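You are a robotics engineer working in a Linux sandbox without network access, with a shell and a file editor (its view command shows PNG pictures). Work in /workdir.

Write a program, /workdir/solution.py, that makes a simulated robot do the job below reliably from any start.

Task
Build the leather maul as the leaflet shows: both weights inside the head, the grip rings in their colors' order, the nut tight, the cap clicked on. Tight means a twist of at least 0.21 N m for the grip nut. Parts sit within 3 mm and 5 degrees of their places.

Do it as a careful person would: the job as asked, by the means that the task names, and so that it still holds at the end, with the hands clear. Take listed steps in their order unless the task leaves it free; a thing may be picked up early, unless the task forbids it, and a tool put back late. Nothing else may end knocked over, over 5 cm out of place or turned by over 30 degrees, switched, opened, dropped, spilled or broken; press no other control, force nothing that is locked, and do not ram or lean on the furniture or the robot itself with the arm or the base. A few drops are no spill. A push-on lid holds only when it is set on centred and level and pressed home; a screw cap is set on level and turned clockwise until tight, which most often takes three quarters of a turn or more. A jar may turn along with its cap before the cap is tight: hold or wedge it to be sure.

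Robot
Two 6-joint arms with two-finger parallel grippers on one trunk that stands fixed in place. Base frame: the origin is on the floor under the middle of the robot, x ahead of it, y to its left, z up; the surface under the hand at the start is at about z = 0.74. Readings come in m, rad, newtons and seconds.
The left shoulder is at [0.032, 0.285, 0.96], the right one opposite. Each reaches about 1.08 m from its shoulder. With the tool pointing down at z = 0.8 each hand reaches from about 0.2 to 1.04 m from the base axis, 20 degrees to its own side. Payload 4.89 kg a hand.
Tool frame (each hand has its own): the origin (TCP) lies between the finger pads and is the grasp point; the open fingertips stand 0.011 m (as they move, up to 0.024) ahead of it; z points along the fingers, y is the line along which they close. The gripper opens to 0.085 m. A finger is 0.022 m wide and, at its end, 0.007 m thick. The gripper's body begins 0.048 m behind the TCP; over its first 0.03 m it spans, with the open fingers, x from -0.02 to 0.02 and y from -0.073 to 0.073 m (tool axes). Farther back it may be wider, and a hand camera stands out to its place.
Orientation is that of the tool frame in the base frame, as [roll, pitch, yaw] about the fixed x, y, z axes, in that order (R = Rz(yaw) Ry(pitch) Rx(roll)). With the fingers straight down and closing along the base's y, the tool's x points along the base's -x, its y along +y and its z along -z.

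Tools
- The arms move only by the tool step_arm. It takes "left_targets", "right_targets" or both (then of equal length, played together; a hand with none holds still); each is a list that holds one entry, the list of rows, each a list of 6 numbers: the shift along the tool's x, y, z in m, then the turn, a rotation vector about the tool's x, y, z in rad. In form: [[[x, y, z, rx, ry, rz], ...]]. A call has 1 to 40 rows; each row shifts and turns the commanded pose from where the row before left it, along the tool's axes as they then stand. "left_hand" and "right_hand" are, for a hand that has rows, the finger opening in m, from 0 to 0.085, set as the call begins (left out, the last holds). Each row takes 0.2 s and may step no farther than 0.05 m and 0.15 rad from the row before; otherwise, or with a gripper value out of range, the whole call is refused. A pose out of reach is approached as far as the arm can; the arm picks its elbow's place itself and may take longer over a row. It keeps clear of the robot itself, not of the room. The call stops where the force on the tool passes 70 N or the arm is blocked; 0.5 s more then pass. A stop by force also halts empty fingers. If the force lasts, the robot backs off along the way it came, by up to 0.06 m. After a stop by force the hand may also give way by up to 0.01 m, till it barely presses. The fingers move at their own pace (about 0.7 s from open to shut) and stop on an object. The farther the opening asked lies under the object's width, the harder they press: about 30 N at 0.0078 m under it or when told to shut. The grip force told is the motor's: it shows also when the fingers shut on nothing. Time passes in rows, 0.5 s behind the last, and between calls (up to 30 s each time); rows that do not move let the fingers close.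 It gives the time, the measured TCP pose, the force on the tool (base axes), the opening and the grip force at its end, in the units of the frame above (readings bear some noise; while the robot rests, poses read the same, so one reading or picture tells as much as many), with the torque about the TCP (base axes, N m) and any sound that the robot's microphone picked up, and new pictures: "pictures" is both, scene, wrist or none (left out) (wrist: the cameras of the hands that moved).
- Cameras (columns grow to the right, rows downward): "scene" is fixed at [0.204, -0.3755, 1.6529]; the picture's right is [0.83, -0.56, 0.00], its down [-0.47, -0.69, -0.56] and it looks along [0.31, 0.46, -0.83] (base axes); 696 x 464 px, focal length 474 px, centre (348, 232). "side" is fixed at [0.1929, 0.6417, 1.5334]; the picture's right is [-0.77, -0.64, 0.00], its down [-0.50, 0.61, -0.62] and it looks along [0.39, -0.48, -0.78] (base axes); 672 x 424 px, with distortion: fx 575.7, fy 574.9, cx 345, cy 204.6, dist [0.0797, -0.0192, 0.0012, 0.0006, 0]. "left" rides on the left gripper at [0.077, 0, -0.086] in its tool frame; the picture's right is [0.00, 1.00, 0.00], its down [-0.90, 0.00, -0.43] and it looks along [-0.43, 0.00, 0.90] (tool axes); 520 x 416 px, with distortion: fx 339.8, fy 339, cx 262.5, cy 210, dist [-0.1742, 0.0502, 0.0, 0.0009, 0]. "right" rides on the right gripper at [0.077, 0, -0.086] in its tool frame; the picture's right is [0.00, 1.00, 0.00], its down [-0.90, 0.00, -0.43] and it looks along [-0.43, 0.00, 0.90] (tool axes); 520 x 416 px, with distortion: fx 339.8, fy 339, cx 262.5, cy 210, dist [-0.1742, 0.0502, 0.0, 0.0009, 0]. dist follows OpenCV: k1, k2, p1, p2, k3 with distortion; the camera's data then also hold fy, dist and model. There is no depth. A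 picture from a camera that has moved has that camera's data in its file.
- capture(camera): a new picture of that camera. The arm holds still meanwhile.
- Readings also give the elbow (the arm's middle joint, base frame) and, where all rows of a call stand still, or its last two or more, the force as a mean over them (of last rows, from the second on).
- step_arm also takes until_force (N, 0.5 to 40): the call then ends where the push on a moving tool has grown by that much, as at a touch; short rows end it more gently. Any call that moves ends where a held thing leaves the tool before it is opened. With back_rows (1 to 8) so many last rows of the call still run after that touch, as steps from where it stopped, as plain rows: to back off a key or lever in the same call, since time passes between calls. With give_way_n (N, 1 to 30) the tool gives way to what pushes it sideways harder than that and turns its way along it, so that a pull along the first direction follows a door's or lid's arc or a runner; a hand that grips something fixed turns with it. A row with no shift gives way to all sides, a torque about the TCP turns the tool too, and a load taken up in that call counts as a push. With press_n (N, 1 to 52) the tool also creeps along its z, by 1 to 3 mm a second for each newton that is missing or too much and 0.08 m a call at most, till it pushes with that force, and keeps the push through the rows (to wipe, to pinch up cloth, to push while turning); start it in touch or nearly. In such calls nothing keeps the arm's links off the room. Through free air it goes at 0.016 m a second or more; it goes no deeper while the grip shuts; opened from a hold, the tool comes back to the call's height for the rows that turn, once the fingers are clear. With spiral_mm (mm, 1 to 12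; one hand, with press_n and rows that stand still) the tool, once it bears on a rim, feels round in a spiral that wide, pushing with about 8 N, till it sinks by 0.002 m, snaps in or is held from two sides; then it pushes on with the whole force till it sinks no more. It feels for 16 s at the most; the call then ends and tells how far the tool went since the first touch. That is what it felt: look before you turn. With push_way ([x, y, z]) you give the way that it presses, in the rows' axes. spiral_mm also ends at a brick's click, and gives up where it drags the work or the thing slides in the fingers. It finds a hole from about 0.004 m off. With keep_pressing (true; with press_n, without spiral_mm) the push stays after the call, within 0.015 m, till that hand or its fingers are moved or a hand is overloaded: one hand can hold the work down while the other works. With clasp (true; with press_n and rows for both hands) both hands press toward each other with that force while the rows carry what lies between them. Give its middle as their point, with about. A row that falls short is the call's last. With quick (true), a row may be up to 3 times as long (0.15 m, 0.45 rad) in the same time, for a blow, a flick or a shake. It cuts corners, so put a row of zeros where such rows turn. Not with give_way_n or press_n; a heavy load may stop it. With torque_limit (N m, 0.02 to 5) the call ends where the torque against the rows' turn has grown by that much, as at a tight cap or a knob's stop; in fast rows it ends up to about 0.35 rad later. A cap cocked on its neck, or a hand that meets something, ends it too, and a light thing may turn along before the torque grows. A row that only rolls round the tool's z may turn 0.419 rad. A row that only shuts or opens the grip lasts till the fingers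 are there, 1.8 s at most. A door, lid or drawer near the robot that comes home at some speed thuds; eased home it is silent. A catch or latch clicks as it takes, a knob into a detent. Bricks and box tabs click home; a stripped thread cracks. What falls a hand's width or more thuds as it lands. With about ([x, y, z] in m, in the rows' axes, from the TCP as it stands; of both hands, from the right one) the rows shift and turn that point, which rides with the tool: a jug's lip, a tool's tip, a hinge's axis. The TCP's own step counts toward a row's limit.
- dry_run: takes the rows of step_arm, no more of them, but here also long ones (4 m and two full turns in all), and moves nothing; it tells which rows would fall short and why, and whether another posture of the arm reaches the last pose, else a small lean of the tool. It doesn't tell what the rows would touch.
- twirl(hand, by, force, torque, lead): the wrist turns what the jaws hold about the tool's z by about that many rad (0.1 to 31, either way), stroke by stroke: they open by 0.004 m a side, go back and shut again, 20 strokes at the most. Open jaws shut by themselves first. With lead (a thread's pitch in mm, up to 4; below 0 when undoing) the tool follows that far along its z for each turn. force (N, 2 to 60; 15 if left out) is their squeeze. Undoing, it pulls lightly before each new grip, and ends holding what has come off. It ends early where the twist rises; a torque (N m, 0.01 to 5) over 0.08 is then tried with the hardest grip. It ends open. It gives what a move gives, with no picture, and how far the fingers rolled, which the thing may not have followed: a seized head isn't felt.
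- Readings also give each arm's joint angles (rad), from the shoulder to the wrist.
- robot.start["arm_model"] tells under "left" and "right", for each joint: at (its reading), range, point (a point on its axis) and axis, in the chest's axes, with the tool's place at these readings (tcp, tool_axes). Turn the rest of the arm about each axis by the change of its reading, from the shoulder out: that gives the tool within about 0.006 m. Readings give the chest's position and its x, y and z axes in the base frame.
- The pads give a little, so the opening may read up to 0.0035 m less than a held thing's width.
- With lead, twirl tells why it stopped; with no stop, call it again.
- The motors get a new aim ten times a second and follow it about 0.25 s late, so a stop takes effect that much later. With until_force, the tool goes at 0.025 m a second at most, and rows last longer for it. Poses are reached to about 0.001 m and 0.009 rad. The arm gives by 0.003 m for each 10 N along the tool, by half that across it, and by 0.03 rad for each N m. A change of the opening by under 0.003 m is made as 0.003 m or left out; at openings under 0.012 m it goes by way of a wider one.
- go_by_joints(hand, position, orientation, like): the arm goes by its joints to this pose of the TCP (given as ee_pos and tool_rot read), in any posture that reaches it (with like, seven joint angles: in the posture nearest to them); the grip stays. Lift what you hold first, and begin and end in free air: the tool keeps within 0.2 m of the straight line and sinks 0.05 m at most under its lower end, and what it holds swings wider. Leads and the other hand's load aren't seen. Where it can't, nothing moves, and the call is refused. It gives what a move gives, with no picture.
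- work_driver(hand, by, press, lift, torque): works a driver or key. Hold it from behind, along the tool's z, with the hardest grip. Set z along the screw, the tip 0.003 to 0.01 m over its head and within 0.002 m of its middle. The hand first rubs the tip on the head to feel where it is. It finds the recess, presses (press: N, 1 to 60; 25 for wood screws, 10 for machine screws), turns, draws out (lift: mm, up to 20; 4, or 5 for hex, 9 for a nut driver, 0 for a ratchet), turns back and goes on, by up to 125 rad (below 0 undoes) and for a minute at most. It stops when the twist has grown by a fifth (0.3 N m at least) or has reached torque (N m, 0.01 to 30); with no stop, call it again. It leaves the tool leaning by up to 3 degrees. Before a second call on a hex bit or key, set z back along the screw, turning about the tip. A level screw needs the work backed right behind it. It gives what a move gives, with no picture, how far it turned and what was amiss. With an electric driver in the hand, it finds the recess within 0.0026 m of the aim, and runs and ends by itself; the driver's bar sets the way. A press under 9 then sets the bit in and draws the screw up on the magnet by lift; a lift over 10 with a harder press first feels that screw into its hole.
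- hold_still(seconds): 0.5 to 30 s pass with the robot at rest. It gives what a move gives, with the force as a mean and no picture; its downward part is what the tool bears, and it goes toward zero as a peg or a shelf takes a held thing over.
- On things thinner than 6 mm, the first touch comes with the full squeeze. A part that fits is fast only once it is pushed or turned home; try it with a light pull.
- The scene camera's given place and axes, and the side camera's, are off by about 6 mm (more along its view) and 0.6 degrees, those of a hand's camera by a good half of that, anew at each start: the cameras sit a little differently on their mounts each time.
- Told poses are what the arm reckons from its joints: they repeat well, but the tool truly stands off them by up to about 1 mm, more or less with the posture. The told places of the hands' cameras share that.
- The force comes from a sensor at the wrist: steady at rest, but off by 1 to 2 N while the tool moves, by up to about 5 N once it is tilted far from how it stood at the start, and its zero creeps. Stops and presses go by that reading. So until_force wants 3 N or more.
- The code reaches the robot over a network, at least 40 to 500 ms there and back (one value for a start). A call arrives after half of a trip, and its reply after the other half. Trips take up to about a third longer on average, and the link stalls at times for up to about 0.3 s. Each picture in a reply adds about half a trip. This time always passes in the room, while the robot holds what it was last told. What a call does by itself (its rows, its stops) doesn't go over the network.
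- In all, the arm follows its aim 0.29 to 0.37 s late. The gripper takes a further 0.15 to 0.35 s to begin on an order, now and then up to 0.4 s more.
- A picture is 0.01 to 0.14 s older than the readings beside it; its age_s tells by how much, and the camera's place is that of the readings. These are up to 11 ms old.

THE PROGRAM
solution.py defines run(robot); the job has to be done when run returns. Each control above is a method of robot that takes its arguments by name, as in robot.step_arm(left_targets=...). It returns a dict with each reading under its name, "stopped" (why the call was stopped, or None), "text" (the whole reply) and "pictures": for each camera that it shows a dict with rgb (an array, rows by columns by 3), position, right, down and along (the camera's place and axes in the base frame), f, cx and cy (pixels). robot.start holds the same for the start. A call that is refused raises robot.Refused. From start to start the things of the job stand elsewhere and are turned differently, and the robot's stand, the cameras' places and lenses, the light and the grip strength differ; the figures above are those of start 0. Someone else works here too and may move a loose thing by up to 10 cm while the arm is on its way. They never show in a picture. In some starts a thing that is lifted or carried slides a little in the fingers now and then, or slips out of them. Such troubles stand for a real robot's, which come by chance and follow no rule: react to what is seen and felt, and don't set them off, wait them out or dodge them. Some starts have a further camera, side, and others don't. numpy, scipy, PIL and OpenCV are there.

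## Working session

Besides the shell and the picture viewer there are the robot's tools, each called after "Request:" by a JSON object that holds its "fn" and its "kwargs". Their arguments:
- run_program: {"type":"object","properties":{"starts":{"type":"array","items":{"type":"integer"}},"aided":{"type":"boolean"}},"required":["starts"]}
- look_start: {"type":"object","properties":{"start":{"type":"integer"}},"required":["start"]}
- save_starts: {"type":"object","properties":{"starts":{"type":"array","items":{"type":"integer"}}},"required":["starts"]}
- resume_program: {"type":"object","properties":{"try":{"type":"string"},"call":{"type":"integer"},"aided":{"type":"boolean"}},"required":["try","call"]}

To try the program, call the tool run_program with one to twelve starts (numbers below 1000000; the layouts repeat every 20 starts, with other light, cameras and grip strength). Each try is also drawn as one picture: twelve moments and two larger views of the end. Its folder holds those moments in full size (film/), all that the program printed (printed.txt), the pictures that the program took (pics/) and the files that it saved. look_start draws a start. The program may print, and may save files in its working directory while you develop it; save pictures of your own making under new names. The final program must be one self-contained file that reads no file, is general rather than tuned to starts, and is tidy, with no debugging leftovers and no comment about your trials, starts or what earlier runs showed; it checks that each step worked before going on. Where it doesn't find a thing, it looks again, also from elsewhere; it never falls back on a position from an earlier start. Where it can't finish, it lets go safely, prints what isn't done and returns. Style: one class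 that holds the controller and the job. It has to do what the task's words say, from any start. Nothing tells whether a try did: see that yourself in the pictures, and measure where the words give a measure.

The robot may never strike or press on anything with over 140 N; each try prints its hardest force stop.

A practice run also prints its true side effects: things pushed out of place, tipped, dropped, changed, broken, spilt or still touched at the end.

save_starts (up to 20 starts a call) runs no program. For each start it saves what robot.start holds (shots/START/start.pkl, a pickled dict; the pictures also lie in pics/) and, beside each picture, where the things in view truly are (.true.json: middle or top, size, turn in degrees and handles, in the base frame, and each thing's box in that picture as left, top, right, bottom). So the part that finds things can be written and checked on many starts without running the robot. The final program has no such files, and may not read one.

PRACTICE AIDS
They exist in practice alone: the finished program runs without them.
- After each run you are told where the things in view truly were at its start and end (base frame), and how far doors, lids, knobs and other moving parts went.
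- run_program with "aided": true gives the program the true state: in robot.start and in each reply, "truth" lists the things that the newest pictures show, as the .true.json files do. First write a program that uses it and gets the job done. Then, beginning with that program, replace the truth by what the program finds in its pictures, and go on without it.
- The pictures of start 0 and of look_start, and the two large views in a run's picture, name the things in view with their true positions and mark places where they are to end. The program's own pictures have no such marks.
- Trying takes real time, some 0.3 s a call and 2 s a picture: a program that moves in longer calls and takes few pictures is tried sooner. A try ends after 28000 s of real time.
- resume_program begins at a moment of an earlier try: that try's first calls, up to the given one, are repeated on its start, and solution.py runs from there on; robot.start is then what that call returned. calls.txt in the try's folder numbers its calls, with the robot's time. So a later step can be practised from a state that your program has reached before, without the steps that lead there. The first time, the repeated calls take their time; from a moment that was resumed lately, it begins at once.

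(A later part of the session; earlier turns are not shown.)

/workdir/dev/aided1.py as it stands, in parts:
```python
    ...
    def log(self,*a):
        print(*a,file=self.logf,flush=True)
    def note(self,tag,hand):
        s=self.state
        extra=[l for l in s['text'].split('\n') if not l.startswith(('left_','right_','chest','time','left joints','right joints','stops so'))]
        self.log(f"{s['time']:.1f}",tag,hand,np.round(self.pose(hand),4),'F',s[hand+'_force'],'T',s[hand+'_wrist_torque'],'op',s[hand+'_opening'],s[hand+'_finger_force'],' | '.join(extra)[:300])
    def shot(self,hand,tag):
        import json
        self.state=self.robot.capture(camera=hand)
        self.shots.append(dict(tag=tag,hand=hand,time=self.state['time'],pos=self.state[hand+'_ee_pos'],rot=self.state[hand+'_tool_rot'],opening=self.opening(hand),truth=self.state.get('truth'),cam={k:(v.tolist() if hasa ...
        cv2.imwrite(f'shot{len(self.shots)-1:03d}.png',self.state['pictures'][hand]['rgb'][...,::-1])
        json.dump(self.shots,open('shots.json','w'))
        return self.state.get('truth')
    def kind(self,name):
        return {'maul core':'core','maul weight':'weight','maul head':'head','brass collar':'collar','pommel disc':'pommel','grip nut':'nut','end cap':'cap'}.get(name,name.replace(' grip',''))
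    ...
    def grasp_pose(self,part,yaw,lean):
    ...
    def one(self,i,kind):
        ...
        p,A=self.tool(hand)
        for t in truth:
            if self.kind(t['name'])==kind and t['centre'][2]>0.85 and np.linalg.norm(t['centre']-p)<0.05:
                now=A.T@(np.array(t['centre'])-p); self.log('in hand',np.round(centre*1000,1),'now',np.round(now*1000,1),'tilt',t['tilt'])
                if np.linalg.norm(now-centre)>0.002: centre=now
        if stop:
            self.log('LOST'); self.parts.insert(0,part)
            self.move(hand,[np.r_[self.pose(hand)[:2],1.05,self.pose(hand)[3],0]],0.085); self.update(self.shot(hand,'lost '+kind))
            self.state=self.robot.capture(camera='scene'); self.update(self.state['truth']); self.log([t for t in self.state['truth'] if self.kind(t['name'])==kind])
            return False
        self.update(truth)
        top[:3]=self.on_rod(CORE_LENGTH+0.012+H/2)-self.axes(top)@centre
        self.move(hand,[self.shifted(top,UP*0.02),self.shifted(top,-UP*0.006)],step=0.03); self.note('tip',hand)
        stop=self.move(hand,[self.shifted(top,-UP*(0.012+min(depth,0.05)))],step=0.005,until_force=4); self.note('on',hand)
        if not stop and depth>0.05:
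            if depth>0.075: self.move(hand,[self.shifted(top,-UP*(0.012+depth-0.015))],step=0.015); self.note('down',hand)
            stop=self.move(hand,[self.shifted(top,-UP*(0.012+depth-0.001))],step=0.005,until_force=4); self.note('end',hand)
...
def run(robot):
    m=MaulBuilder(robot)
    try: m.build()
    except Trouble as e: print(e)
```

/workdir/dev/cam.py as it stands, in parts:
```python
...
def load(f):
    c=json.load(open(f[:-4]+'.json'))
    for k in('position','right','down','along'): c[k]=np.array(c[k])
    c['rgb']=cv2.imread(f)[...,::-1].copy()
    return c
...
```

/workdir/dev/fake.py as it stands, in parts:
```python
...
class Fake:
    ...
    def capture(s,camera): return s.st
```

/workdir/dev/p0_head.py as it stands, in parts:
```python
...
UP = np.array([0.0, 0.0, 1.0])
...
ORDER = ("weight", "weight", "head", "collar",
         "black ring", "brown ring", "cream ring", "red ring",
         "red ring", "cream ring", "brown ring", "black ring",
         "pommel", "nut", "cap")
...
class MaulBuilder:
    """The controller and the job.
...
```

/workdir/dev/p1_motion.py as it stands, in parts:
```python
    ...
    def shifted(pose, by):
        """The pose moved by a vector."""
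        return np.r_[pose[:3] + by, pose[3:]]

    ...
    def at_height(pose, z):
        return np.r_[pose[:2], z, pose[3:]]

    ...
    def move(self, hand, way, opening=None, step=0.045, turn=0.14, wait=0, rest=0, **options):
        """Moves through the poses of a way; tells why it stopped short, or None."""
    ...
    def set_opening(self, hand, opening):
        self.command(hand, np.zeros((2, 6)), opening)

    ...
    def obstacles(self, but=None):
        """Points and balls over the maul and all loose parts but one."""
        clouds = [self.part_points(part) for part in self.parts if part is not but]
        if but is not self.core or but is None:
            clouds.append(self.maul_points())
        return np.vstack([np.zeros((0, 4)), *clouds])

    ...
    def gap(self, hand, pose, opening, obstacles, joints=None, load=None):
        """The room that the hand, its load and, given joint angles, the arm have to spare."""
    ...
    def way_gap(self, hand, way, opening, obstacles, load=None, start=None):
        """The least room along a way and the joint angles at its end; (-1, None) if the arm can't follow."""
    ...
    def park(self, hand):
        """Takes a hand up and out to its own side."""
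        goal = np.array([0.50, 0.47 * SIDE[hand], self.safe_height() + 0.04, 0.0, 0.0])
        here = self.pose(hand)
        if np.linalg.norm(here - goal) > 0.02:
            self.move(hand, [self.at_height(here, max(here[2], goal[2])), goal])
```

Request:
{"fn": "run_program", "kwargs": {"starts": [0,1,2,3,6,8,9,10], "aided": true}}

```text
start 0: the program crashed; ended at 5 s after 3 calls; force stops 0; side effects: none; picture: runs/006_start0/film.png
truly, at the start (base frame, m): maul core middle [0.495, -0.071, 0.863], turned -81.0 degrees; maul weight middle [0.554, 0.135, 0.762], turned -6.0 degrees; maul weight middle [0.539, 0.306, 0.762], turned -35.0 degrees; maul head middle [0.542, 0.423, 0.782], turned 48.0 degrees; brass collar middle [0.585, 0.063, 0.757], turned 27.0 degrees; black grip ring middle [0.741, 0.043, 0.759], turned -74.0 degrees; brown grip ring middle [0.58, -0.229, 0.759], turned -127.0 degrees; cream grip ring middle [0.751, -0.228, 0.759], turned -105.0 degrees; red grip ring middle [0.557, 0.187, 0.759], turned 98.0 degrees; red grip ring middle [0.71, -0.149, 0.759], turned 24.0 degrees; cream grip ring middle [0.585, -0.091, 0.759], turned -90.0 degrees; brown grip ring middle [0.657, 0.073, 0.759], turned -118.0 degrees; black grip ring middle [0.578, -0.29, 0.759], turned -71.0 degrees; pommel disc middle [0.742, 0.098, 0.757], turned 88.0 degrees; grip nut middle [0.659, 0.156, 0.759], turned 160.0 degrees; end cap middle [0.594, 0.274, 0.76], turned -128.0 degrees
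truly, at the end (base frame, m): maul core middle [0.495, -0.071, 0.863], turned -81.0 degrees; maul weight middle [0.554, 0.135, 0.762], turned -6.0 degrees; maul weight middle [0.539, 0.306, 0.762], turned -35.0 degrees; maul head middle [0.542, 0.423, 0.782], turned 48.0 degrees; brass collar middle [0.585, 0.063, 0.757], turned 27.0 degrees; black grip ring middle [0.741, 0.043, 0.759], turned -74.0 degrees; brown grip ring middle [0.58, -0.229, 0.759], turned -127.0 degrees; cream grip ring middle [0.751, -0.228, 0.759], turned -105.0 degrees; red grip ring middle [0.557, 0.187, 0.759], turned 98.0 degrees; red grip ring middle [0.71, -0.149, 0.759], turned 24.0 degrees; cream grip ring middle [0.585, -0.091, 0.759], turned -90.0 degrees; brown grip ring middle [0.657, 0.073, 0.759], turned -118.0 degrees; black grip ring middle [0.578, -0.29, 0.759], turned -71.0 degrees; pommel disc middle [0.742, 0.098, 0.757], turned 88.0 degrees; grip nut middle [0.659, 0.156, 0.759], turned 160.0 degrees; end cap middle [0.594, 0.274, 0.76], turned -128.0 degrees
Traceback (most recent call last):
  File "solution.py", line 501, in run
    try: m.build()
         ~~~~~~~^^
  File "solution.py", line 441, in build
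    self.move(hand,[np.array([p[0],s*p[1],p[2],s*np.radians(y),np.radians(15)])]); self.update(self.shot(hand,'survey'))
                                                                                               ~~~~~~~~~^^^^^^^^^^^^^^^
  File "solution.py", line 371, in shot
    self.shots.append(dict(tag=tag,hand=hand,time=self.state['time'],pos=self.state[hand+'_ee_pos'],rot=self.state[hand+'_tool_rot'],opening=self.opening(hand),truth=self.state.get('truth'),cam={k:(v.tolist() if hasattr(v,'tolist') else v) for k,v in self.state['pictures'][hand].items() if k!='rgb'},n=len(self.stack)))
                                                  ~~~~~~~~~~^^^^^^^^
KeyError: 'time'

start 1: the program crashed; ended at 5 s after 3 calls; force stops 0; side effects: none; picture: runs/006_start1/film.png
truly, at the start (base frame, m): maul core middle [0.511, 0.051, 0.863], turned -177.0 degrees; maul weight middle [0.525, -0.036, 0.762], turned 103.0 degrees; maul weight middle [0.495, 0.255, 0.762], turned 173.0 degrees; maul head middle [0.564, 0.355, 0.782], turned 68.0 degrees; brass collar middle [0.671, 0.198, 0.757], turned -169.0 degrees; black grip ring middle [0.596, 0.076, 0.759], turned -25.0 degrees; brown grip ring middle [0.552, -0.361, 0.759], turned 102.0 degrees; cream grip ring middle [0.696, -0.359, 0.759], turned -151.0 degrees; red grip ring middle [0.567, -0.155, 0.759], turned 76.0 degrees; red grip ring middle [0.649, -0.243, 0.759], turned 165.0 degrees; cream grip ring middle [0.519, -0.092, 0.759], turned -99.0 degrees; brown grip ring middle [0.754, -0.111, 0.759], turned 30.0 degrees; black grip ring middle [0.612, -0.303, 0.759], turned 149.0 degrees; pommel disc middle [0.709, 0.104, 0.757], turned -64.0 degrees; grip nut middle [0.663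, 0.256, 0.759], turned -48.0 degrees; end cap middle [0.744, 0.01, 0.76], turned -141.0 degrees
truly, at the end (base frame, m): maul core middle [0.511, 0.051, 0.863], turned -177.0 degrees; maul weight middle [0.525, -0.036, 0.762], turned 103.0 degrees; maul weight middle [0.495, 0.255, 0.762], turned 173.0 degrees; maul head middle [0.564, 0.355, 0.782], turned 68.0 degrees; brass collar middle [0.671, 0.198, 0.757], turned -169.0 degrees; black grip ring middle [0.596, 0.076, 0.759], turned -25.0 degrees; brown grip ring middle [0.552, -0.361, 0.759], turned 102.0 degrees; cream grip ring middle [0.696, -0.359, 0.759], turned -151.0 degrees; red grip ring middle [0.567, -0.155, 0.759], turned 76.0 degrees; red grip ring middle [0.649, -0.243, 0.759], turned 165.0 degrees; cream grip ring middle [0.519, -0.092, 0.759], turned -99.0 degrees; brown grip ring middle [0.754, -0.111, 0.759], turned 30.0 degrees; black grip ring middle [0.612, -0.303, 0.759], turned 149.0 degrees; pommel disc middle [0.709, 0.104, 0.757], turned -64.0 degrees; grip nut middle [0.663, 0.256, 0.759], turned -48.0 degrees; end cap middle [0.744, 0.01, 0.76], turned -141.0 degrees
Traceback (most recent call last):
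  File "solution.py", line 501, in run
    try: m.build()
         ~~~~~~~^^
  File "solution.py", line 441, in build
    self.move(hand,[np.array([p[0],s*p[1],p[2],s*np.radians(y),np.radians(15)])]); self.update(self.shot(hand,'survey'))
                                                                                               ~~~~~~~~~^^^^^^^^^^^^^^^
  File "solution.py", line 371, in shot
    self.shots.append(dict(tag=tag,hand=hand,time=self.state['time'],pos=self.state[hand+'_ee_pos'],rot=self.state[hand+'_tool_rot'],opening=self.opening(hand),truth=self.state.get('truth'),cam={k:(v.tolist() if hasattr(v,'tolist') else v) for k,v in self.state['pictures'][hand].items() if k!='rgb'},n=len(self.stack)))
                                                  ~~~~~~~~~~^^^^^^^^
KeyError: 'time'

start 2: the program crashed; ended at 6 s after 3 calls; force stops 0; side effects: none; picture: runs/006_start2/film.png
truly, at the start (base frame, m): maul core middle [0.63, -0.118, 0.863], turned -104.0 degrees; maul weight middle [0.565, 0.07, 0.762], turned 84.0 degrees; maul weight middle [0.587, 0.258, 0.762], turned 47.0 degrees; maul head middle [0.558, 0.367, 0.782], turned -99.0 degrees; brass collar middle [0.702, -0.103, 0.757], turned -8.0 degrees; black grip ring middle [0.732, -0.003, 0.759], turned -135.0 degrees; brown grip ring middle [0.556, -0.224, 0.759], turned 129.0 degrees; cream grip ring middle [0.733, -0.338, 0.759], turned 68.0 degrees; red grip ring middle [0.553, -0.145, 0.759], turned -105.0 degrees; red grip ring middle [0.785, -0.272, 0.759], turned -32.0 degrees; cream grip ring middle [0.57, -0.043, 0.759], turned 176.0 degrees; brown grip ring middle [0.768, 0.065, 0.759], turned -23.0 degrees; black grip ring middle [0.624, -0.263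, 0.759], turned 61.0 degrees; pommel disc middle [0.796, 0.232, 0.757], turned 7.0 degrees; grip nut middle [0.686, 0.111, 0.759], turned 95.0 degrees; end cap middle [0.836, -0.065, 0.76], turned 9.0 degrees
truly, at the end (base frame, m): maul core middle [0.63, -0.118, 0.863], turned -104.0 degrees; maul weight middle [0.565, 0.07, 0.762], turned 84.0 degrees; maul weight middle [0.587, 0.258, 0.762], turned 47.0 degrees; maul head middle [0.558, 0.367, 0.782], turned -99.0 degrees; brass collar middle [0.702, -0.103, 0.757], turned -8.0 degrees; black grip ring middle [0.732, -0.003, 0.759], turned -135.0 degrees; brown grip ring middle [0.556, -0.224, 0.759], turned 129.0 degrees; cream grip ring middle [0.733, -0.338, 0.759], turned 68.0 degrees; red grip ring middle [0.553, -0.145, 0.759], turned -105.0 degrees; red grip ring middle [0.785, -0.272, 0.759], turned -32.0 degrees; cream grip ring middle [0.57, -0.043, 0.759], turned 176.0 degrees; brown grip ring middle [0.768, 0.065, 0.759], turned -23.0 degrees; black grip ring middle [0.624, -0.263, 0.759], turned 61.0 degrees; pommel disc middle [0.796, 0.232, 0.757], turned 7.0 degrees; grip nut middle [0.686, 0.111, 0.759], turned 95.0 degrees; end cap middle [0.836, -0.065, 0.76], turned 9.0 degrees
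Traceback (most recent call last):
  File "solution.py", line 501, in run
    try: m.build()
         ~~~~~~~^^
  File "solution.py", line 441, in build
    self.move(hand,[np.array([p[0],s*p[1],p[2],s*np.radians(y),np.radians(15)])]); self.update(self.shot(hand,'survey'))
                                                                                               ~~~~~~~~~^^^^^^^^^^^^^^^
  File "solution.py", line 371, in shot
    self.shots.append(dict(tag=tag,hand=hand,time=self.state['time'],pos=self.state[hand+'_ee_pos'],rot=self.state[hand+'_tool_rot'],opening=self.opening(hand),truth=self.state.get('truth'),cam={k:(v.tolist() if hasattr(v,'tolist') else v) for k,v in self.state['pictures'][hand].items() if k!='rgb'},n=len(self.stack)))
                                                  ~~~~~~~~~~^^^^^^^^
KeyError: 'time'

start 3: the program crashed; ended at 5 s after 3 calls; force stops 0; side effects: none; picture: runs/006_start3/film.png
truly, at the start (base frame, m): maul core middle [0.605, 0.075, 0.863], turned -46.0 degrees; maul weight middle [0.572, 0.181, 0.762], turned -69.0 degrees; maul weight middle [0.593, 0.262, 0.762], turned 115.0 degrees; maul head middle [0.666, 0.341, 0.782], turned 158.0 degrees; brass collar middle [0.73, 0.109, 0.757], turned -28.0 degrees; black grip ring middle [0.691, -0.02, 0.759], turned -111.0 degrees; brown grip ring middle [0.583, -0.291, 0.759], turned 100.0 degrees; cream grip ring middle [0.762, -0.255, 0.759], turned 107.0 degrees; red grip ring middle [0.607, -0.1, 0.759], turned -161.0 degrees; red grip ring middle [0.783, -0.326, 0.759], turned -91.0 degrees; cream grip ring middle [0.603, -0.01, 0.759], turned 179.0 degrees; brown grip ring middle [0.707, 0.04, 0.759], turned -73.0 degrees; black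 grip ring middle [0.593, -0.2, 0.759], turned 12.0 degrees; pommel disc middle [0.71, 0.255, 0.757], turned -90.0 degrees; grip nut middle [0.816, 0.17, 0.759], turned 59.0 degrees; end cap middle [0.82, 0.253, 0.76], turned -153.0 degrees
truly, at the end (base frame, m): maul core middle [0.605, 0.075, 0.863], turned -46.0 degrees; maul weight middle [0.572, 0.181, 0.762], turned -69.0 degrees; maul weight middle [0.593, 0.262, 0.762], turned 115.0 degrees; maul head middle [0.666, 0.341, 0.782], turned 158.0 degrees; brass collar middle [0.73, 0.109, 0.757], turned -28.0 degrees; black grip ring middle [0.691, -0.02, 0.759], turned -111.0 degrees; brown grip ring middle [0.583, -0.291, 0.759], turned 100.0 degrees; cream grip ring middle [0.762, -0.255, 0.759], turned 107.0 degrees; red grip ring middle [0.607, -0.1, 0.759], turned -161.0 degrees; red grip ring middle [0.783, -0.326, 0.759], turned -91.0 degrees; cream grip ring middle [0.603, -0.01, 0.759], turned 179.0 degrees; brown grip ring middle [0.707, 0.04, 0.759], turned -73.0 degrees; black grip ring middle [0.593, -0.2, 0.759], turned 12.0 degrees; pommel disc middle [0.71, 0.255, 0.757], turned -90.0 degrees; grip nut middle [0.816, 0.17, 0.759], turned 59.0 degrees; end cap middle [0.82, 0.253, 0.76], turned -153.0 degrees
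Traceback (most recent call last):
  File "solution.py", line 501, in run
    try: m.build()
         ~~~~~~~^^
  File "solution.py", line 441, in build
    self.move(hand,[np.array([p[0],s*p[1],p[2],s*np.radians(y),np.radians(15)])]); self.update(self.shot(hand,'survey'))
                                                                                               ~~~~~~~~~^^^^^^^^^^^^^^^
  File "solution.py", line 371, in shot
    self.shots.append(dict(tag=tag,hand=hand,time=self.state['time'],pos=self.state[hand+'_ee_pos'],rot=self.state[hand+'_tool_rot'],opening=self.opening(hand),truth=self.state.get('truth'),cam={k:(v.tolist() if hasattr(v,'tolist') else v) for k,v in self.state['pictures'][hand].items() if k!='rgb'},n=len(self.stack)))
                                                  ~~~~~~~~~~^^^^^^^^
KeyError: 'time'

start 6: the program crashed; ended at 6 s after 3 calls; force stops 0; side effects: none; picture: runs/006_start6/film.png
truly, at the start (base frame, m): maul core middle [0.583, 0.134, 0.863], turned 163.0 degrees; maul weight middle [0.56, 0.217, 0.762], turned 32.0 degrees; maul weight middle [0.538, 0.271, 0.762], turned -138.0 degrees; maul head middle [0.562, 0.365, 0.782], turned -49.0 degrees; brass collar middle [0.783, 0.198, 0.757], turned -105.0 degrees; black grip ring middle [0.745, -0.158, 0.759], turned -95.0 degrees; brown grip ring middle [0.567, -0.215, 0.759], turned 53.0 degrees; cream grip ring middle [0.708, -0.237, 0.759], turned 40.0 degrees; red grip ring middle [0.547, -0.112, 0.759], turned -130.0 degrees; red grip ring middle [0.709, -0.351, 0.759], turned 25.0 degrees; cream grip ring middle [0.604, -0.126, 0.759], turned -13.0 degrees; brown grip ring middle [0.829, -0.044, 0.759], turned -85.0 degrees; black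 grip ring middle [0.654, -0.313, 0.759], turned -101.0 degrees; pommel disc middle [0.802, 0.097, 0.757], turned -56.0 degrees; grip nut middle [0.726, 0.106, 0.759], turned -112.0 degrees; end cap middle [0.71, -0.022, 0.76], turned 103.0 degrees
truly, at the end (base frame, m): maul core middle [0.583, 0.134, 0.863], turned 163.0 degrees; maul weight middle [0.56, 0.217, 0.762], turned 32.0 degrees; maul weight middle [0.538, 0.271, 0.762], turned -138.0 degrees; maul head middle [0.562, 0.365, 0.782], turned -49.0 degrees; brass collar middle [0.783, 0.198, 0.757], turned -105.0 degrees; black grip ring middle [0.745, -0.158, 0.759], turned -95.0 degrees; brown grip ring middle [0.567, -0.215, 0.759], turned 53.0 degrees; cream grip ring middle [0.708, -0.237, 0.759], turned 40.0 degrees; red grip ring middle [0.547, -0.112, 0.759], turned -130.0 degrees; red grip ring middle [0.709, -0.351, 0.759], turned 25.0 degrees; cream grip ring middle [0.604, -0.126, 0.759], turned -13.0 degrees; brown grip ring middle [0.829, -0.044, 0.759], turned -85.0 degrees; black grip ring middle [0.654, -0.313, 0.759], turned -101.0 degrees; pommel disc middle [0.802, 0.097, 0.757], turned -56.0 degrees; grip nut middle [0.726, 0.106, 0.759], turned -112.0 degrees; end cap middle [0.71, -0.022, 0.76], turned 103.0 degrees
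Traceback (most recent call last):
  File "solution.py", line 501, in run
    try: m.build()
         ~~~~~~~^^
  File "solution.py", line 441, in build
    self.move(hand,[np.array([p[0],s*p[1],p[2],s*np.radians(y),np.radians(15)])]); self.update(self.shot(hand,'survey'))
                                                                                               ~~~~~~~~~^^^^^^^^^^^^^^^
  File "solution.py", line 371, in shot
    self.shots.append(dict(tag=tag,hand=hand,time=self.state['time'],pos=self.state[hand+'_ee_pos'],rot=self.state[hand+'_tool_rot'],opening=self.opening(hand),truth=self.state.get('truth'),cam={k:(v.tolist() if hasattr(v,'tolist') else v) for k,v in self.state['pictures'][hand].items() if k!='rgb'},n=len(self.stack)))
                                                  ~~~~~~~~~~^^^^^^^^
KeyError: 'time'

start 8: the program crashed; ended at 5 s after 3 calls; force stops 0; side effects: none; picture: runs/006_start8/film.png
truly, at the start (base frame, m): maul core middle [0.514, 0.086, 0.863], turned 104.0 degrees; maul weight middle [0.54, 0.232, 0.762], turned 36.0 degrees; maul weight middle [0.598, 0.283, 0.762], turned -172.0 degrees; maul head middle [0.541, 0.395, 0.782], turned 71.0 degrees; brass collar middle [0.777, 0.172, 0.757], turned -170.0 degrees; black grip ring middle [0.672, 0.027, 0.759], turned -20.0 degrees; brown grip ring middle [0.551, -0.157, 0.759], turned -113.0 degrees; cream grip ring middle [0.735, -0.161, 0.759], turned -68.0 degrees; red grip ring middle [0.522, 0.012, 0.759], turned 76.0 degrees; red grip ring middle [0.727, -0.293, 0.759], turned 177.0 degrees; cream grip ring middle [0.509, -0.096, 0.759], turned 84.0 degrees; brown grip ring middle [0.706, 0.14, 0.759], turned 179.0 degrees; black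 grip ring middle [0.515, -0.272, 0.759], turned 13.0 degrees; pommel disc middle [0.623, 0.143, 0.757], turned -99.0 degrees; grip nut middle [0.773, 0.252, 0.759], turned -159.0 degrees; end cap middle [0.759, 0.074, 0.76], turned 144.0 degrees
truly, at the end (base frame, m): maul core middle [0.514, 0.086, 0.863], turned 104.0 degrees; maul weight middle [0.54, 0.232, 0.762], turned 36.0 degrees; maul weight middle [0.598, 0.283, 0.762], turned -172.0 degrees; maul head middle [0.541, 0.395, 0.782], turned 71.0 degrees; brass collar middle [0.777, 0.172, 0.757], turned -170.0 degrees; black grip ring middle [0.672, 0.027, 0.759], turned -20.0 degrees; brown grip ring middle [0.551, -0.157, 0.759], turned -113.0 degrees; cream grip ring middle [0.735, -0.161, 0.759], turned -68.0 degrees; red grip ring middle [0.522, 0.012, 0.759], turned 76.0 degrees; red grip ring middle [0.727, -0.293, 0.759], turned 177.0 degrees; cream grip ring middle [0.509, -0.096, 0.759], turned 84.0 degrees; brown grip ring middle [0.706, 0.14, 0.759], turned 179.0 degrees; black grip ring middle [0.515, -0.272, 0.759], turned 13.0 degrees; pommel disc middle [0.623, 0.143, 0.757], turned -99.0 degrees; grip nut middle [0.773, 0.252, 0.759], turned -159.0 degrees; end cap middle [0.759, 0.074, 0.76], turned 144.0 degrees
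Traceback (most recent call last):
  File "solution.py", line 501, in run
    try: m.build()
         ~~~~~~~^^
  File "solution.py", line 441, in build
    self.move(hand,[np.array([p[0],s*p[1],p[2],s*np.radians(y),np.radians(15)])]); self.update(self.shot(hand,'survey'))
                                                                                               ~~~~~~~~~^^^^^^^^^^^^^^^
  File "solution.py", line 371, in shot
    self.shots.append(dict(tag=tag,hand=hand,time=self.state['time'],pos=self.state[hand+'_ee_pos'],rot=self.state[hand+'_tool_rot'],opening=self.opening(hand),truth=self.state.get('truth'),cam={k:(v.tolist() if hasattr(v,'tolist') else v) for k,v in self.state['pictures'][hand].items() if k!='rgb'},n=len(self.stack)))
                                                  ~~~~~~~~~~^^^^^^^^
KeyError: 'time'

start 9: the program crashed; ended at 5 s after 3 calls; force stops 0; side effects: none; picture: runs/006_start9/film.png
truly, at the start (base frame, m): maul core middle [0.591, -0.048, 0.863], turned 134.0 degrees; maul weight middle [0.563, 0.063, 0.762], turned -37.0 degrees; maul weight middle [0.6, 0.269, 0.762], turned 6.0 degrees; maul head middle [0.619, 0.381, 0.782], turned -33.0 degrees; brass collar middle [0.719, 0.086, 0.757], turned -35.0 degrees; black grip ring middle [0.635, 0.135, 0.759], turned 111.0 degrees; brown grip ring middle [0.678, -0.284, 0.759], turned -83.0 degrees; cream grip ring middle [0.73, -0.27, 0.759], turned -176.0 degrees; red grip ring middle [0.564, 0.162, 0.759], turned 81.0 degrees; red grip ring middle [0.76, -0.325, 0.759], turned -115.0 degrees; cream grip ring middle [0.539, -0.139, 0.759], turned 144.0 degrees; brown grip ring middle [0.7, -0.036, 0.759], turned 84.0 degrees; black grip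 ring middle [0.662, -0.363, 0.759], turned -13.0 degrees; pommel disc middle [0.824, 0.073, 0.757], turned -113.0 degrees; grip nut middle [0.699, 0.22, 0.759], turned -19.0 degrees; end cap middle [0.823, 0.182, 0.76], turned 85.0 degrees
truly, at the end (base frame, m): maul core middle [0.591, -0.048, 0.863], turned 134.0 degrees; maul weight middle [0.563, 0.063, 0.762], turned -37.0 degrees; maul weight middle [0.6, 0.269, 0.762], turned 6.0 degrees; maul head middle [0.619, 0.381, 0.782], turned -33.0 degrees; brass collar middle [0.719, 0.086, 0.757], turned -35.0 degrees; black grip ring middle [0.635, 0.135, 0.759], turned 111.0 degrees; brown grip ring middle [0.678, -0.284, 0.759], turned -83.0 degrees; cream grip ring middle [0.73, -0.27, 0.759], turned -176.0 degrees; red grip ring middle [0.564, 0.162, 0.759], turned 81.0 degrees; red grip ring middle [0.76, -0.325, 0.759], turned -115.0 degrees; cream grip ring middle [0.539, -0.139, 0.759], turned 144.0 degrees; brown grip ring middle [0.7, -0.036, 0.759], turned 84.0 degrees; black grip ring middle [0.662, -0.363, 0.759], turned -13.0 degrees; pommel disc middle [0.824, 0.073, 0.757], turned -113.0 degrees; grip nut middle [0.699, 0.22, 0.759], turned -19.0 degrees; end cap middle [0.823, 0.182, 0.76], turned 85.0 degrees
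Traceback (most recent call last):
  File "solution.py", line 501, in run
    try: m.build()
         ~~~~~~~^^
  File "solution.py", line 441, in build
    self.move(hand,[np.array([p[0],s*p[1],p[2],s*np.radians(y),np.radians(15)])]); self.update(self.shot(hand,'survey'))
                                                                                               ~~~~~~~~~^^^^^^^^^^^^^^^
  File "solution.py", line 371, in shot
    self.shots.append(dict(tag=tag,hand=hand,time=self.state['time'],pos=self.state[hand+'_ee_pos'],rot=self.state[hand+'_tool_rot'],opening=self.opening(hand),truth=self.state.get('truth'),cam={k:(v.tolist() if hasattr(v,'tolist') else v) for k,v in self.state['pictures'][hand].items() if k!='rgb'},n=len(self.stack)))
                                                  ~~~~~~~~~~^^^^^^^^
KeyError: 'time'

start 10: the program crashed; ended at 5 s after 3 calls; force stops 0; side effects: none; picture: runs/006_start10/film.png
truly, at the start (base frame, m): maul core middle [0.489, 0.178, 0.863], turned 166.0 degrees; maul weight middle [0.554, -0.027, 0.762], turned 11.0 degrees; maul weight middle [0.492, 0.244, 0.762], turned -8.0 degrees; maul head middle [0.602, 0.299, 0.782], turned 25.0 degrees; brass collar middle [0.734, 0.081, 0.757], turned -55.0 degrees; black grip ring middle [0.767, -0.063, 0.759], turned 76.0 degrees; brown grip ring middle [0.528, -0.275, 0.759], turned 76.0 degrees; cream grip ring middle [0.693, -0.26, 0.759], turned -78.0 degrees; red grip ring middle [0.585, -0.075, 0.759], turned -90.0 degrees; red grip ring middle [0.755, -0.219, 0.759], turned 63.0 degrees; cream grip ring middle [0.543, -0.141, 0.759], turned 18.0 degrees; brown grip ring middle [0.663, -0.168, 0.759], turned 14.0 degrees; black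 grip ring middle [0.535, -0.215, 0.759], turned 5.0 degrees; pommel disc middle [0.6, 0.173, 0.757], turned 74.0 degrees; grip nut middle [0.671, 0.097, 0.759], turned -173.0 degrees; end cap middle [0.739, 0.009, 0.76], turned -151.0 degrees
truly, at the end (base frame, m): maul core middle [0.489, 0.178, 0.863], turned 166.0 degrees; maul weight middle [0.554, -0.027, 0.762], turned 11.0 degrees; maul weight middle [0.492, 0.244, 0.762], turned -8.0 degrees; maul head middle [0.602, 0.299, 0.782], turned 25.0 degrees; brass collar middle [0.734, 0.081, 0.757], turned -55.0 degrees; black grip ring middle [0.767, -0.063, 0.759], turned 76.0 degrees; brown grip ring middle [0.528, -0.275, 0.759], turned 76.0 degrees; cream grip ring middle [0.693, -0.26, 0.759], turned -78.0 degrees; red grip ring middle [0.585, -0.075, 0.759], turned -90.0 degrees; red grip ring middle [0.755, -0.219, 0.759], turned 63.0 degrees; cream grip ring middle [0.543, -0.141, 0.759], turned 18.0 degrees; brown grip ring middle [0.663, -0.168, 0.759], turned 14.0 degrees; black grip ring middle [0.535, -0.215, 0.759], turned 5.0 degrees; pommel disc middle [0.6, 0.173, 0.757], turned 74.0 degrees; grip nut middle [0.671, 0.097, 0.759], turned -173.0 degrees; end cap middle [0.739, 0.009, 0.76], turned -151.0 degrees
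Traceback (most recent call last):
  File "solution.py", line 501, in run
    try: m.build()
         ~~~~~~~^^
  File "solution.py", line 441, in build
    self.move(hand,[np.array([p[0],s*p[1],p[2],s*np.radians(y),np.radians(15)])]); self.update(self.shot(hand,'survey'))
                                                                                               ~~~~~~~~~^^^^^^^^^^^^^^^
  File "solution.py", line 371, in shot
    self.shots.append(dict(tag=tag,hand=hand,time=self.state['time'],pos=self.state[hand+'_ee_pos'],rot=self.state[hand+'_tool_rot'],opening=self.opening(hand),truth=self.state.get('truth'),cam={k:(v.tolist() if hasattr(v,'tolist') else v) for k,v in self.state['pictures'][hand].items() if k!='rgb'},n=len(self.stack)))
                                                  ~~~~~~~~~~^^^^^^^^
KeyError: 'time'
```

```bash
cd /workdir; for d in runs/006_*; do echo $d; grep -h "MOVED\|LOST\|BLOCKED\|stopped\|heard" $d/log.txt | sed 's/the force on the tool changed by as much.*got/TOUCH/; s/ F \[.*op / /' | cut -c1-170; done
```

```text
runs/006_start0
runs/006_start1
runs/006_start10
runs/006_start2
runs/006_start3
runs/006_start6
runs/006_start8
runs/006_start9
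```

```bash
cd /workdir; python3 - <<'E'
s=open('dev/aided1.py').read()
s=s.replace("self.state=self.robot.capture(camera=hand)","r=self.robot.capture(camera=hand); self.state={**self.state,'pictures':r['pictures'],'truth':r['truth']}\n        if not self.shots: self.log('capture keys',list(r),r['text'])")
s=s.replace("self.state=self.robot.capture(camera='scene'); self.update","self.state['truth']=self.robot.capture(camera='scene')['truth']; self.update")
s=s.replace("    except Trouble as e: print(e)","    except Trouble as e: print(e)\n    except Exception:\n        import traceback; m.log(traceback.format_exc()); print('CRASH')")
open('dev/aided1.py','w').write(s)
E
cat dev/p0_head.py dev/p1_motion.py dev/aided1.py > solution.py
```

```text
(no output)
```

Request:
{"fn": "run_program", "kwargs": {"starts": [1], "aided": true}}

```text
start 1: the program ran to its end; ended at 338 s after 199 calls; force stops 0; side effects: none; picture: runs/007_start1/film.png
truly, at the start (base frame, m): maul core middle [0.511, 0.051, 0.863], turned -177.0 degrees; maul weight middle [0.525, -0.036, 0.762], turned 103.0 degrees; maul weight middle [0.495, 0.255, 0.762], turned 173.0 degrees; maul head middle [0.564, 0.355, 0.782], turned 68.0 degrees; brass collar middle [0.671, 0.198, 0.757], turned -169.0 degrees; black grip ring middle [0.596, 0.076, 0.759], turned -25.0 degrees; brown grip ring middle [0.552, -0.361, 0.759], turned 102.0 degrees; cream grip ring middle [0.696, -0.359, 0.759], turned -151.0 degrees; red grip ring middle [0.567, -0.155, 0.759], turned 76.0 degrees; red grip ring middle [0.649, -0.243, 0.759], turned 165.0 degrees; cream grip ring middle [0.519, -0.092, 0.759], turned -99.0 degrees; brown grip ring middle [0.754, -0.111, 0.759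], turned 30.0 degrees; black grip ring middle [0.612, -0.303, 0.759], turned 149.0 degrees; pommel disc middle [0.709, 0.104, 0.757], turned -64.0 degrees; grip nut middle [0.663, 0.256, 0.759], turned -48.0 degrees; end cap middle [0.744, 0.01, 0.76], turned -141.0 degrees
truly, at the end (base frame, m): maul core middle [0.511, 0.052, 0.863], turned -177.0 degrees; maul weight middle [0.511, 0.051, 0.77], turned 133.0 degrees; maul weight middle [0.51, 0.052, 0.79], turned -141.0 degrees; maul head middle [0.511, 0.052, 0.79], turned 83.0 degrees; brass collar middle [0.511, 0.052, 0.825], turned 173.0 degrees; black grip ring middle [0.511, 0.051, 0.837], turned -16.0 degrees; brown grip ring middle [0.511, 0.051, 0.85], turned 110.0 degrees; cream grip ring middle [0.511, 0.052, 0.863], turned -154.0 degrees; red grip ring middle [0.511, 0.052, 0.877], turned 74.0 degrees; red grip ring middle [0.511, 0.052, 0.89], turned 165.0 degrees; cream grip ring middle [0.511, 0.051, 0.904], turned -99.0 degrees; brown grip ring middle [0.511, 0.052, 0.917], turned 30.0 degrees; black grip ring middle [0.511, 0.052, 0.931], turned 149.0 degrees; pommel disc middle [0.511, 0.052, 0.942], turned -64.0 degrees; grip nut middle [0.511, 0.052, 0.963], turned -47.0 degrees; end cap middle [0.744, 0.01, 0.76], turned -141.0 degrees
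```

```bash
cd /workdir; cat runs/007_*/log.txt | sed 's/the force on the tool changed by as much.*got/TOUCH/; s/  */ /g' | cut -c1-150 | head -48
```

```text
capture keys ['stopped', 'text', 'taken', 'truth', 'pictures'] taken
===== weight
gap 0.0172
31.2 over left [ 0.5396 -0.0341 0.8357 0.0053 0.923 ] F [0.4, 0.5, -0.3] T [0.0, 0.08, 0.06] op 0.0443 0.1 
35.9 grip left [ 0.5377 -0.0358 0.777 0.0059 0.918 ] F [0.7, 0.0, -0.2] T [0.05, 0.1, 0.01] op 0.0292 43.8 
40.3 carried left [0.6535 0.1312 1.0297 0.5191 0.932 ] F [-0.3, -0.9, -1.5] T [0.09, 0.04, -0.06] op 0.0292 44.1 
in hand [-4.2 0. 19.2] now [-4. 0.3 19.3] tilt 1
43.5 tip left [0.5224 0.0575 1.0043 0.5209 0.925 ] F [0.8, 0.3, -1.5] T [-0.01, 0.13, 0.01] op 0.0292 43.9 
46.7 on left [0.5225 0.0577 0.9488 0.5288 0.92 ] F [-0.4, -0.2, -0.5] T [0.08, -0.07, 0.03] op 0.0292 43.7 
49.4 down left [0.5223 0.0571 0.8004 0.5281 0.925 ] F [-0.3, 0.8, -1.0] T [-0.01, -0.02, 0.1] op 0.0292 43.6 
50.8 end left [0.5222 0.0573 0.7857 0.5209 0.925 ] F [-0.2, 0.4, -1.6] T [-0.02, 0.04, 0.06] op 0.0292 44.2 
short by 0.8
52.3 open left [0.5222 0.0573 0.7858 0.5209 0.925 ] F [-0.1, 0.4, -0.6] T [-0.02, 0.05, 0.05] op 0.0424 0.1 
54.2 up left [0.5217 0.0587 1.0292 0.5219 0.922 ] F [-0.3, 0.3, -1.5] T [-0.06, 0.13, 0.05] op 0.0424 0.1 
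[([0.511, 0.051, 0.863], 0), ([0.511, 0.051, 0.77], 0), ([0.495, 0.255, 0.762], 0)] seat 0.77
===== weight
gap 0.0211
57.7 over left [ 0.5076 0.2512 0.8361 -0.2677 0.927 ] F [0.0, 0.7, -0.5] T [-0.02, 0.06, 0.09] op 0.0451 0.1 
62.4 grip left [ 0.5069 0.2516 0.7768 -0.2593 0.923 ] F [0.1, 0.7, -0.5] T [0.01, 0.04, 0.07] op 0.0297 43.4 
66.7 carried left [0.6518 0.1321 1.0309 0.5183 0.93 ] F [-0.3, 0.1, -1.9] T [-0.02, 0.08, 0.02] op 0.0297 43.8 
in hand [-4.3 0. 18.8] now [-4.5 0. 18.9] tilt 0
69.0 tip left [0.5215 0.0573 1.0039 0.5269 0.923 ] F [0.0, 0.2, -1.0] T [0.03, 0.01, 0.03] op 0.0297 44.1 
72.2 on left [0.5218 0.057 0.9487 0.5259 0.923 ] F [-0.3, 0.4, -1.1] T [0.03, -0.02, 0.06] op 0.0297 43.8 
74.7 down left [0.5219 0.057 0.8198 0.5259 0.923 ] F [0.9, 0.3, -0.8] T [0.06, 0.06, -0.01] op 0.0297 43.8 
76.1 end left [0.5218 0.0572 0.8058 0.5163 0.922 ] F [0.5, -0.3, -0.4] T [0.12, -0.01, -0.05] op 0.0297 43.6 
short by 1.0
77.6 open left [0.5218 0.0572 0.8058 0.5171 0.928 ] F [0.8, 0.0, 0.5] T [0.1, 0.02, -0.04] op 0.0416 0.0 
79.5 up left [0.5211 0.0581 1.0295 0.5181 0.927 ] F [0.5, 0.6, -0.6] T [-0.03, 0.12, 0.03] op 0.0416 0.2 
[([0.511, 0.051, 0.863], 0), ([0.511, 0.051, 0.77], 0), ([0.511, 0.051, 0.79], 0)] seat 0.79
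===== head
gap 0.0526
82.8 over left [0.5734 0.3578 0.8656 0.2661 0.929 ] F [0.5, 0.0, -0.6] T [0.04, 0.11, 0.0] op 0.0697 0.0 
87.9 grip left [0.5729 0.3573 0.8054 0.2571 0.929 ] F [0.6, -0.1, 0.0] T [0.04, 0.04, 0.0] op 0.0543 43.5 
91.8 carried left [0.6493 0.1312 1.06 0.5279 0.92 ] F [0.9, -0.5, -1.3] T [0.1, 0.1, -0.09] op 0.0543 43.7 
in hand [-13.2 0. 21.4] now [-14. 0.1 21.2] tilt 1
94.2 tip left [0.5185 0.0553 1.0345 0.5279 0.923 ] F [0.2, -0.3, -1.6] T [0.05, 0.07, -0.03] op 0.0543 43.2 
97.3 on left [0.5185 0.0558 0.977 0.5191 0.925 ] F [-0.4, 0.5, -1.6] T [-0.01, 0.02, 0.1] op 0.0543 43.4 
100.0 down left [0.5191 0.0553 0.8281 0.5273 0.929 ] F [-0.5, -1.7, 0.3] T [0.13, -0.04, -0.03] op 0.0543 43.1 
101.4 end left [0.5186 0.0555 0.8147 0.5203 0.929 ] F [0.1, -0.1, -1.1] T [0.04, 0.02, 0.04] op 0.0543 43.2 
short by 1.3
103.0 open left [0.5187 0.0555 0.8147 0.5183 0.929 ] F [0.1, 0.1, 0.1] T [0.06, 0.01, 0.02] op 0.0675 0.1 
104.7 up left [0.5179 0.0558 1.0296 0.5219 0.922 ] F [1.1, -0.5, -0.3] T [0.08, 0.15, -0.1] op 0.0675 0.0 
[([0.511, 0.051, 0.863], 0), ([0.511, 0.052, 0.79], 0)] seat 0.79
===== collar
gap 0.0187
108.3 over left [0.6713 0.1975 0.835 0.2616 0.007 ] F [0.9, -0.8, 0.1] T [0.12, 0.13, 0.01] op 0.0537 0.0 
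113.7 grip left [ 0.6711 0.1987 0.7763 0.2616 -0.007 ] F [0.1, -0.8, 0.1] T [0.14, 0.02, 0.0] op 0.0397 44.5 
116.8 carried left [ 0.5114 0.0508 1.0301 -0.0016 0.003 ] F [1.6, -0.3, -0.9] T [0.05, 0.24, -0.01] op 0.0397 43.5 
```

```bash
cd /workdir; tail -3 runs/007_start1/calls.txt; tail -9 runs/007_start1/log.txt | cut -c1-150; cat > dev/aided2.py <<'E'

def run(robot):
    import pickle,traceback
    if 'arm_model' not in robot.start: robot.start['arm_model']=pickle.load(open('/workdir/shots/1/start.pkl','rb'))['arm_model']
    m=MaulBuilder(robot); m.shots=[]; m.active='left'
    try: exp(m)
    except Exception: m.log(traceback.format_exc()); print('CRASH')
def exp(m):
    m.stack=list(ORDER[:13]); m.core=SimpleNamespace(kind='core',centre=np.array([0.511,0.0517,0.756]),axis=UP.copy())
    cap=SimpleNamespace(kind='cap',centre=np.array([0.744,0.01,0.76]),axis=UP.copy(),tilt=0); m.parts=[cap]
    def tr(tag,names=('nut','core','head','pommel','cap')):
        t=m.robot.capture(camera='scene')['truth']
        m.log(tag,[(m.kind(x['name']),x['centre'],x['yaw'],x['tilt']) for x in t if m.kind(x['name']) in names])
    m.park('left')
    lean=np.radians(58); yaw=np.radians(-110)
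    pose=m.grasp_pose(m.core,yaw,lean); pose[2]-=0.0003
    back=0.06*np.array([np.cos(yaw),np.sin(yaw),0.3])
    pre=m.shifted(pose,back)
    m.log('gap',m.gap('right',pose,0.072,m.obstacles()),m.way_gap('right',[m.at_height(pre,1.03),pre,pose],0.072,m.obstacles()))
    m.move('right',[m.at_height(pre,1.03),pre],0.072); m.note('pre','right')
    m.move('right',[pose],step=0.005,until_force=6); m.note('at','right')
    m.set_opening('right',0.0); m.note('hold','right')
    m.shot('right','hold'); tr('held')
    top=np.array([0.511,0.0517,0.9555+0.0237+0.003,0,0])
    m.move('left',[m.at_height(top,1.05),top],0.04); m.note('nut','left'); m.shot('left','nut')
    for k in range(4):
        m.state=m.robot.twirl(hand='left',by=12.5,force=15,torque=0.3,lead=1.25); m.note('twirl','left'); m.log(m.state['text'][-700:] if k==0 else '',m.state['right_force'],m.state['right_wrist_torque']); tr('t')
        if m.state['stopped']: break
    m.shot('left','nutdone')
E
cat dev/p0_head.py dev/p1_motion.py dev/aided1.py dev/aided2.py > solution.py
```

```text
197 336.2 s step_arm
198 337.4 s step_arm
199 337.5 s capture
328.0 grip left [ 0.6632  0.2566  0.7768 -0.0026 -0.003 ] F [0.6, -0.7, 0.6] T [0.1, 0.11, 0.02] op 0.0273 43.9 
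331.2 carried left [ 5.1020e-01  5.1100e-02  1.0314e+00 -1.6000e-03 -1.0000e-03] F [1.0, -0.9, -1.1] T [0.12, 0.16, 0.01] op 0.0273 44.2 
in hand [ 0.3  0.  17.8] now [ 0.2 -0.  17.4] tilt 1
332.6 tip left [ 0.5122  0.0512  1.0062 -0.0016  0.002 ] F [0.2, -0.8, 0.1] T [0.12, 0.04, 0.02] op 0.0273 43.8 
334.7 on left [ 0.5115  0.0511  0.9801 -0.0016  0.    ] F [-0.3, -1.4, 1.9] T [0.21, 0.08, 0.02] op 0.0273 43.7 stopped in row 7 (left hand): the forc
short by 8.2
336.2 open left [ 0.5116  0.0511  0.98   -0.0016  0.    ] F [0.3, -1.3, 0.4] T [0.19, 0.04, 0.02] op 0.04 0.1 
337.4 up left [ 0.5114  0.051   1.0293 -0.0016  0.    ] F [0.4, -0.9, -1.0] T [0.15, 0.06, 0.01] op 0.04 0.0 
[([0.511, 0.052, 0.863], 0), ([0.511, 0.052, 0.963], 0)] seat 0.9541
```

Request:
{"fn": "resume_program", "kwargs": {"try": "007_start1", "call": 198, "aided": true}}

```text
start 1: the program ran to its end; ended at 529 s after 17 calls; force stops 0; side effects: maul core is still touched; picture: runs/008_start1/film.png
truly, at the start (base frame, m): maul core middle [0.511, 0.051, 0.863], turned -177.0 degrees; maul weight middle [0.525, -0.036, 0.762], turned 103.0 degrees; maul weight middle [0.495, 0.255, 0.762], turned 173.0 degrees; maul head middle [0.564, 0.355, 0.782], turned 68.0 degrees; brass collar middle [0.671, 0.198, 0.757], turned -169.0 degrees; black grip ring middle [0.596, 0.076, 0.759], turned -25.0 degrees; brown grip ring middle [0.552, -0.361, 0.759], turned 102.0 degrees; cream grip ring middle [0.696, -0.359, 0.759], turned -151.0 degrees; red grip ring middle [0.567, -0.155, 0.759], turned 76.0 degrees; red grip ring middle [0.649, -0.243, 0.759], turned 165.0 degrees; cream grip ring middle [0.519, -0.092, 0.759], turned -99.0 degrees; brown grip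 ring middle [0.754, -0.111, 0.759], turned 30.0 degrees; black grip ring middle [0.612, -0.303, 0.759], turned 149.0 degrees; pommel disc middle [0.709, 0.104, 0.757], turned -64.0 degrees; grip nut middle [0.663, 0.256, 0.759], turned -48.0 degrees; end cap middle [0.744, 0.01, 0.76], turned -141.0 degrees
truly, at the end (base frame, m): maul core middle [0.511, 0.052, 0.863], turned -177.0 degrees; maul weight middle [0.511, 0.052, 0.77], turned 133.0 degrees; maul weight middle [0.51, 0.052, 0.79], turned -141.0 degrees; maul head middle [0.511, 0.052, 0.79], turned 83.0 degrees; brass collar middle [0.511, 0.052, 0.825], turned 173.0 degrees; black grip ring middle [0.511, 0.052, 0.837], turned -16.0 degrees; brown grip ring middle [0.511, 0.052, 0.85], turned 110.0 degrees; cream grip ring middle [0.511, 0.052, 0.864], turned -154.0 degrees; red grip ring middle [0.511, 0.052, 0.877], turned 74.0 degrees; red grip ring middle [0.511, 0.052, 0.891], turned 165.0 degrees; cream grip ring middle [0.511, 0.052, 0.904], turned -99.0 degrees; brown grip ring middle [0.511, 0.052, 0.917], turned 30.0 degrees; black grip ring middle [0.511, 0.052, 0.931], turned 149.0 degrees; pommel disc middle [0.511, 0.052, 0.943], turned -64.0 degrees; grip nut middle [0.511, 0.052, 0.955], turned -88.0 degrees; end cap middle [0.744, 0.01, 0.76], turned -141.0 degrees
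```

```bash
cd /workdir; cat runs/008_*/log.txt | sed 's/  */ /g' | cut -c1-420 | grep -v "^left_\|^right_\|^chest"
```

```text
gap 0.009836553740754412 (np.float64(0.009836553740754412), array([0.32768997, 0.90890495, 0. , 2.13580004, 3.83167555,
 0.84828868, 2.55872005]))
345.7 pre right [ 0.487 -0.0132 0.7917 -1.9189 1.01 ] F [-1.3, -2.7, 0.9] T [0.01, -0.05, 0.06] op 0.0729 0.1 
349.0 at right [ 0.5074 0.0416 0.7733 -1.9199 1.01 ] F [-2.2, -2.7, 0.4] T [0.06, -0.14, -0.05] op 0.0729 0.2 
351.4 hold right [ 0.5072 0.0416 0.7734 -1.9199 1.012 ] F [-0.9, -2.2, 0.7] T [0.01, 0.06, 0.03] op 0.0556 43.5 
capture keys ['stopped', 'text', 'taken', 'truth', 'pictures'] taken
held [('core', [0.511, 0.052, 0.863], -178.0, 0), ('head', [0.511, 0.052, 0.79], 82.0, 0), ('pommel', [0.511, 0.052, 0.942], -64.0, 0), ('nut', [0.511, 0.052, 0.963], -47.0, 0), ('cap', [0.744, 0.01, 0.76], -141.0, 0)]
355.0 nut left [ 0.509 0.0513 0.9849 -0.0016 0.004 ] F [0.6, -1.5, 0.1] T [0.22, 0.08, 0.03] op 0.04 0.0 
398.6 twirl left [ 5.1060e-01 5.1300e-02 9.8380e-01 -3.0786e+00 -3.0000e-03] F [1.0, -2.0, -0.5] T [0.29, 0.15, 0.02] op 0.0413 0.0 fingers rolled: 12.497 | strokes: 5
.5]
fingers rolled: 12.497
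strokes: 5 [-2.0, -3.5, 0.2] [0.14, 0.01, -0.01]
t [('core', [0.511, 0.052, 0.863], -177.0, 0), ('head', [0.511, 0.052, 0.79], 82.0, 0), ('pommel', [0.511, 0.052, 0.942], -64.0, 0), ('nut', [0.511, 0.052, 0.96], -43.0, 0), ('cap', [0.744, 0.01, 0.76], -141.0, 0)]
450.0 twirl left [ 5.1130e-01 5.1700e-02 9.8200e-01 -3.0146e+00 2.0000e-03] F [0.9, -0.9, -0.2] T [0.14, 0.12, 0.01] op 0.0413 0.1 fingers rolled: 12.497 | strokes: 5
 [-1.8, -2.8, 0.5] [0.1, 0.04, 0.01]
t [('core', [0.511, 0.052, 0.863], -177.0, 0), ('head', [0.511, 0.052, 0.79], 83.0, 0), ('pommel', [0.511, 0.052, 0.943], -64.0, 0), ('nut', [0.511, 0.052, 0.958], -38.0, 0), ('cap', [0.744, 0.01, 0.76], -141.0, 0)]
503.2 twirl left [ 0.5114 0.0515 0.9803 -2.9446 0.004 ] F [0.4, -0.9, -1.2] T [0.14, 0.06, 0.02] op 0.0413 0.1 fingers rolled: 12.497 | strokes: 5
 [-0.6, -1.9, -0.1] [0.11, 0.05, 0.04]
t [('core', [0.511, 0.052, 0.863], -177.0, 0), ('head', [0.511, 0.052, 0.79], 83.0, 0), ('pommel', [0.511, 0.052, 0.943], -64.0, 0), ('nut', [0.511, 0.052, 0.955], -34.0, 0), ('cap', [0.744, 0.01, 0.76], -141.0, 0)]
528.0 twirl left [ 0.5109 0.0518 0.9804 0.3126 -0. ] F [0.4, -0.6, 0.1] T [0.1, 0.08, 0.02] op 0.0413 0.1 fingers rolled: 0.803 | strokes: 2 | stopped: the twist at the wrist rose to the torque asked for
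 [-1.2, -2.8, 1.5] [-0.02, 0.09, 0.08]
t [('core', [0.511, 0.052, 0.863], -177.0, 0), ('head', [0.511, 0.052, 0.79], 83.0, 0), ('pommel', [0.511, 0.052, 0.943], -64.0, 0), ('nut', [0.511, 0.052, 0.955], -88.0, 0), ('cap', [0.744, 0.01, 0.76], -141.0, 0)]
```

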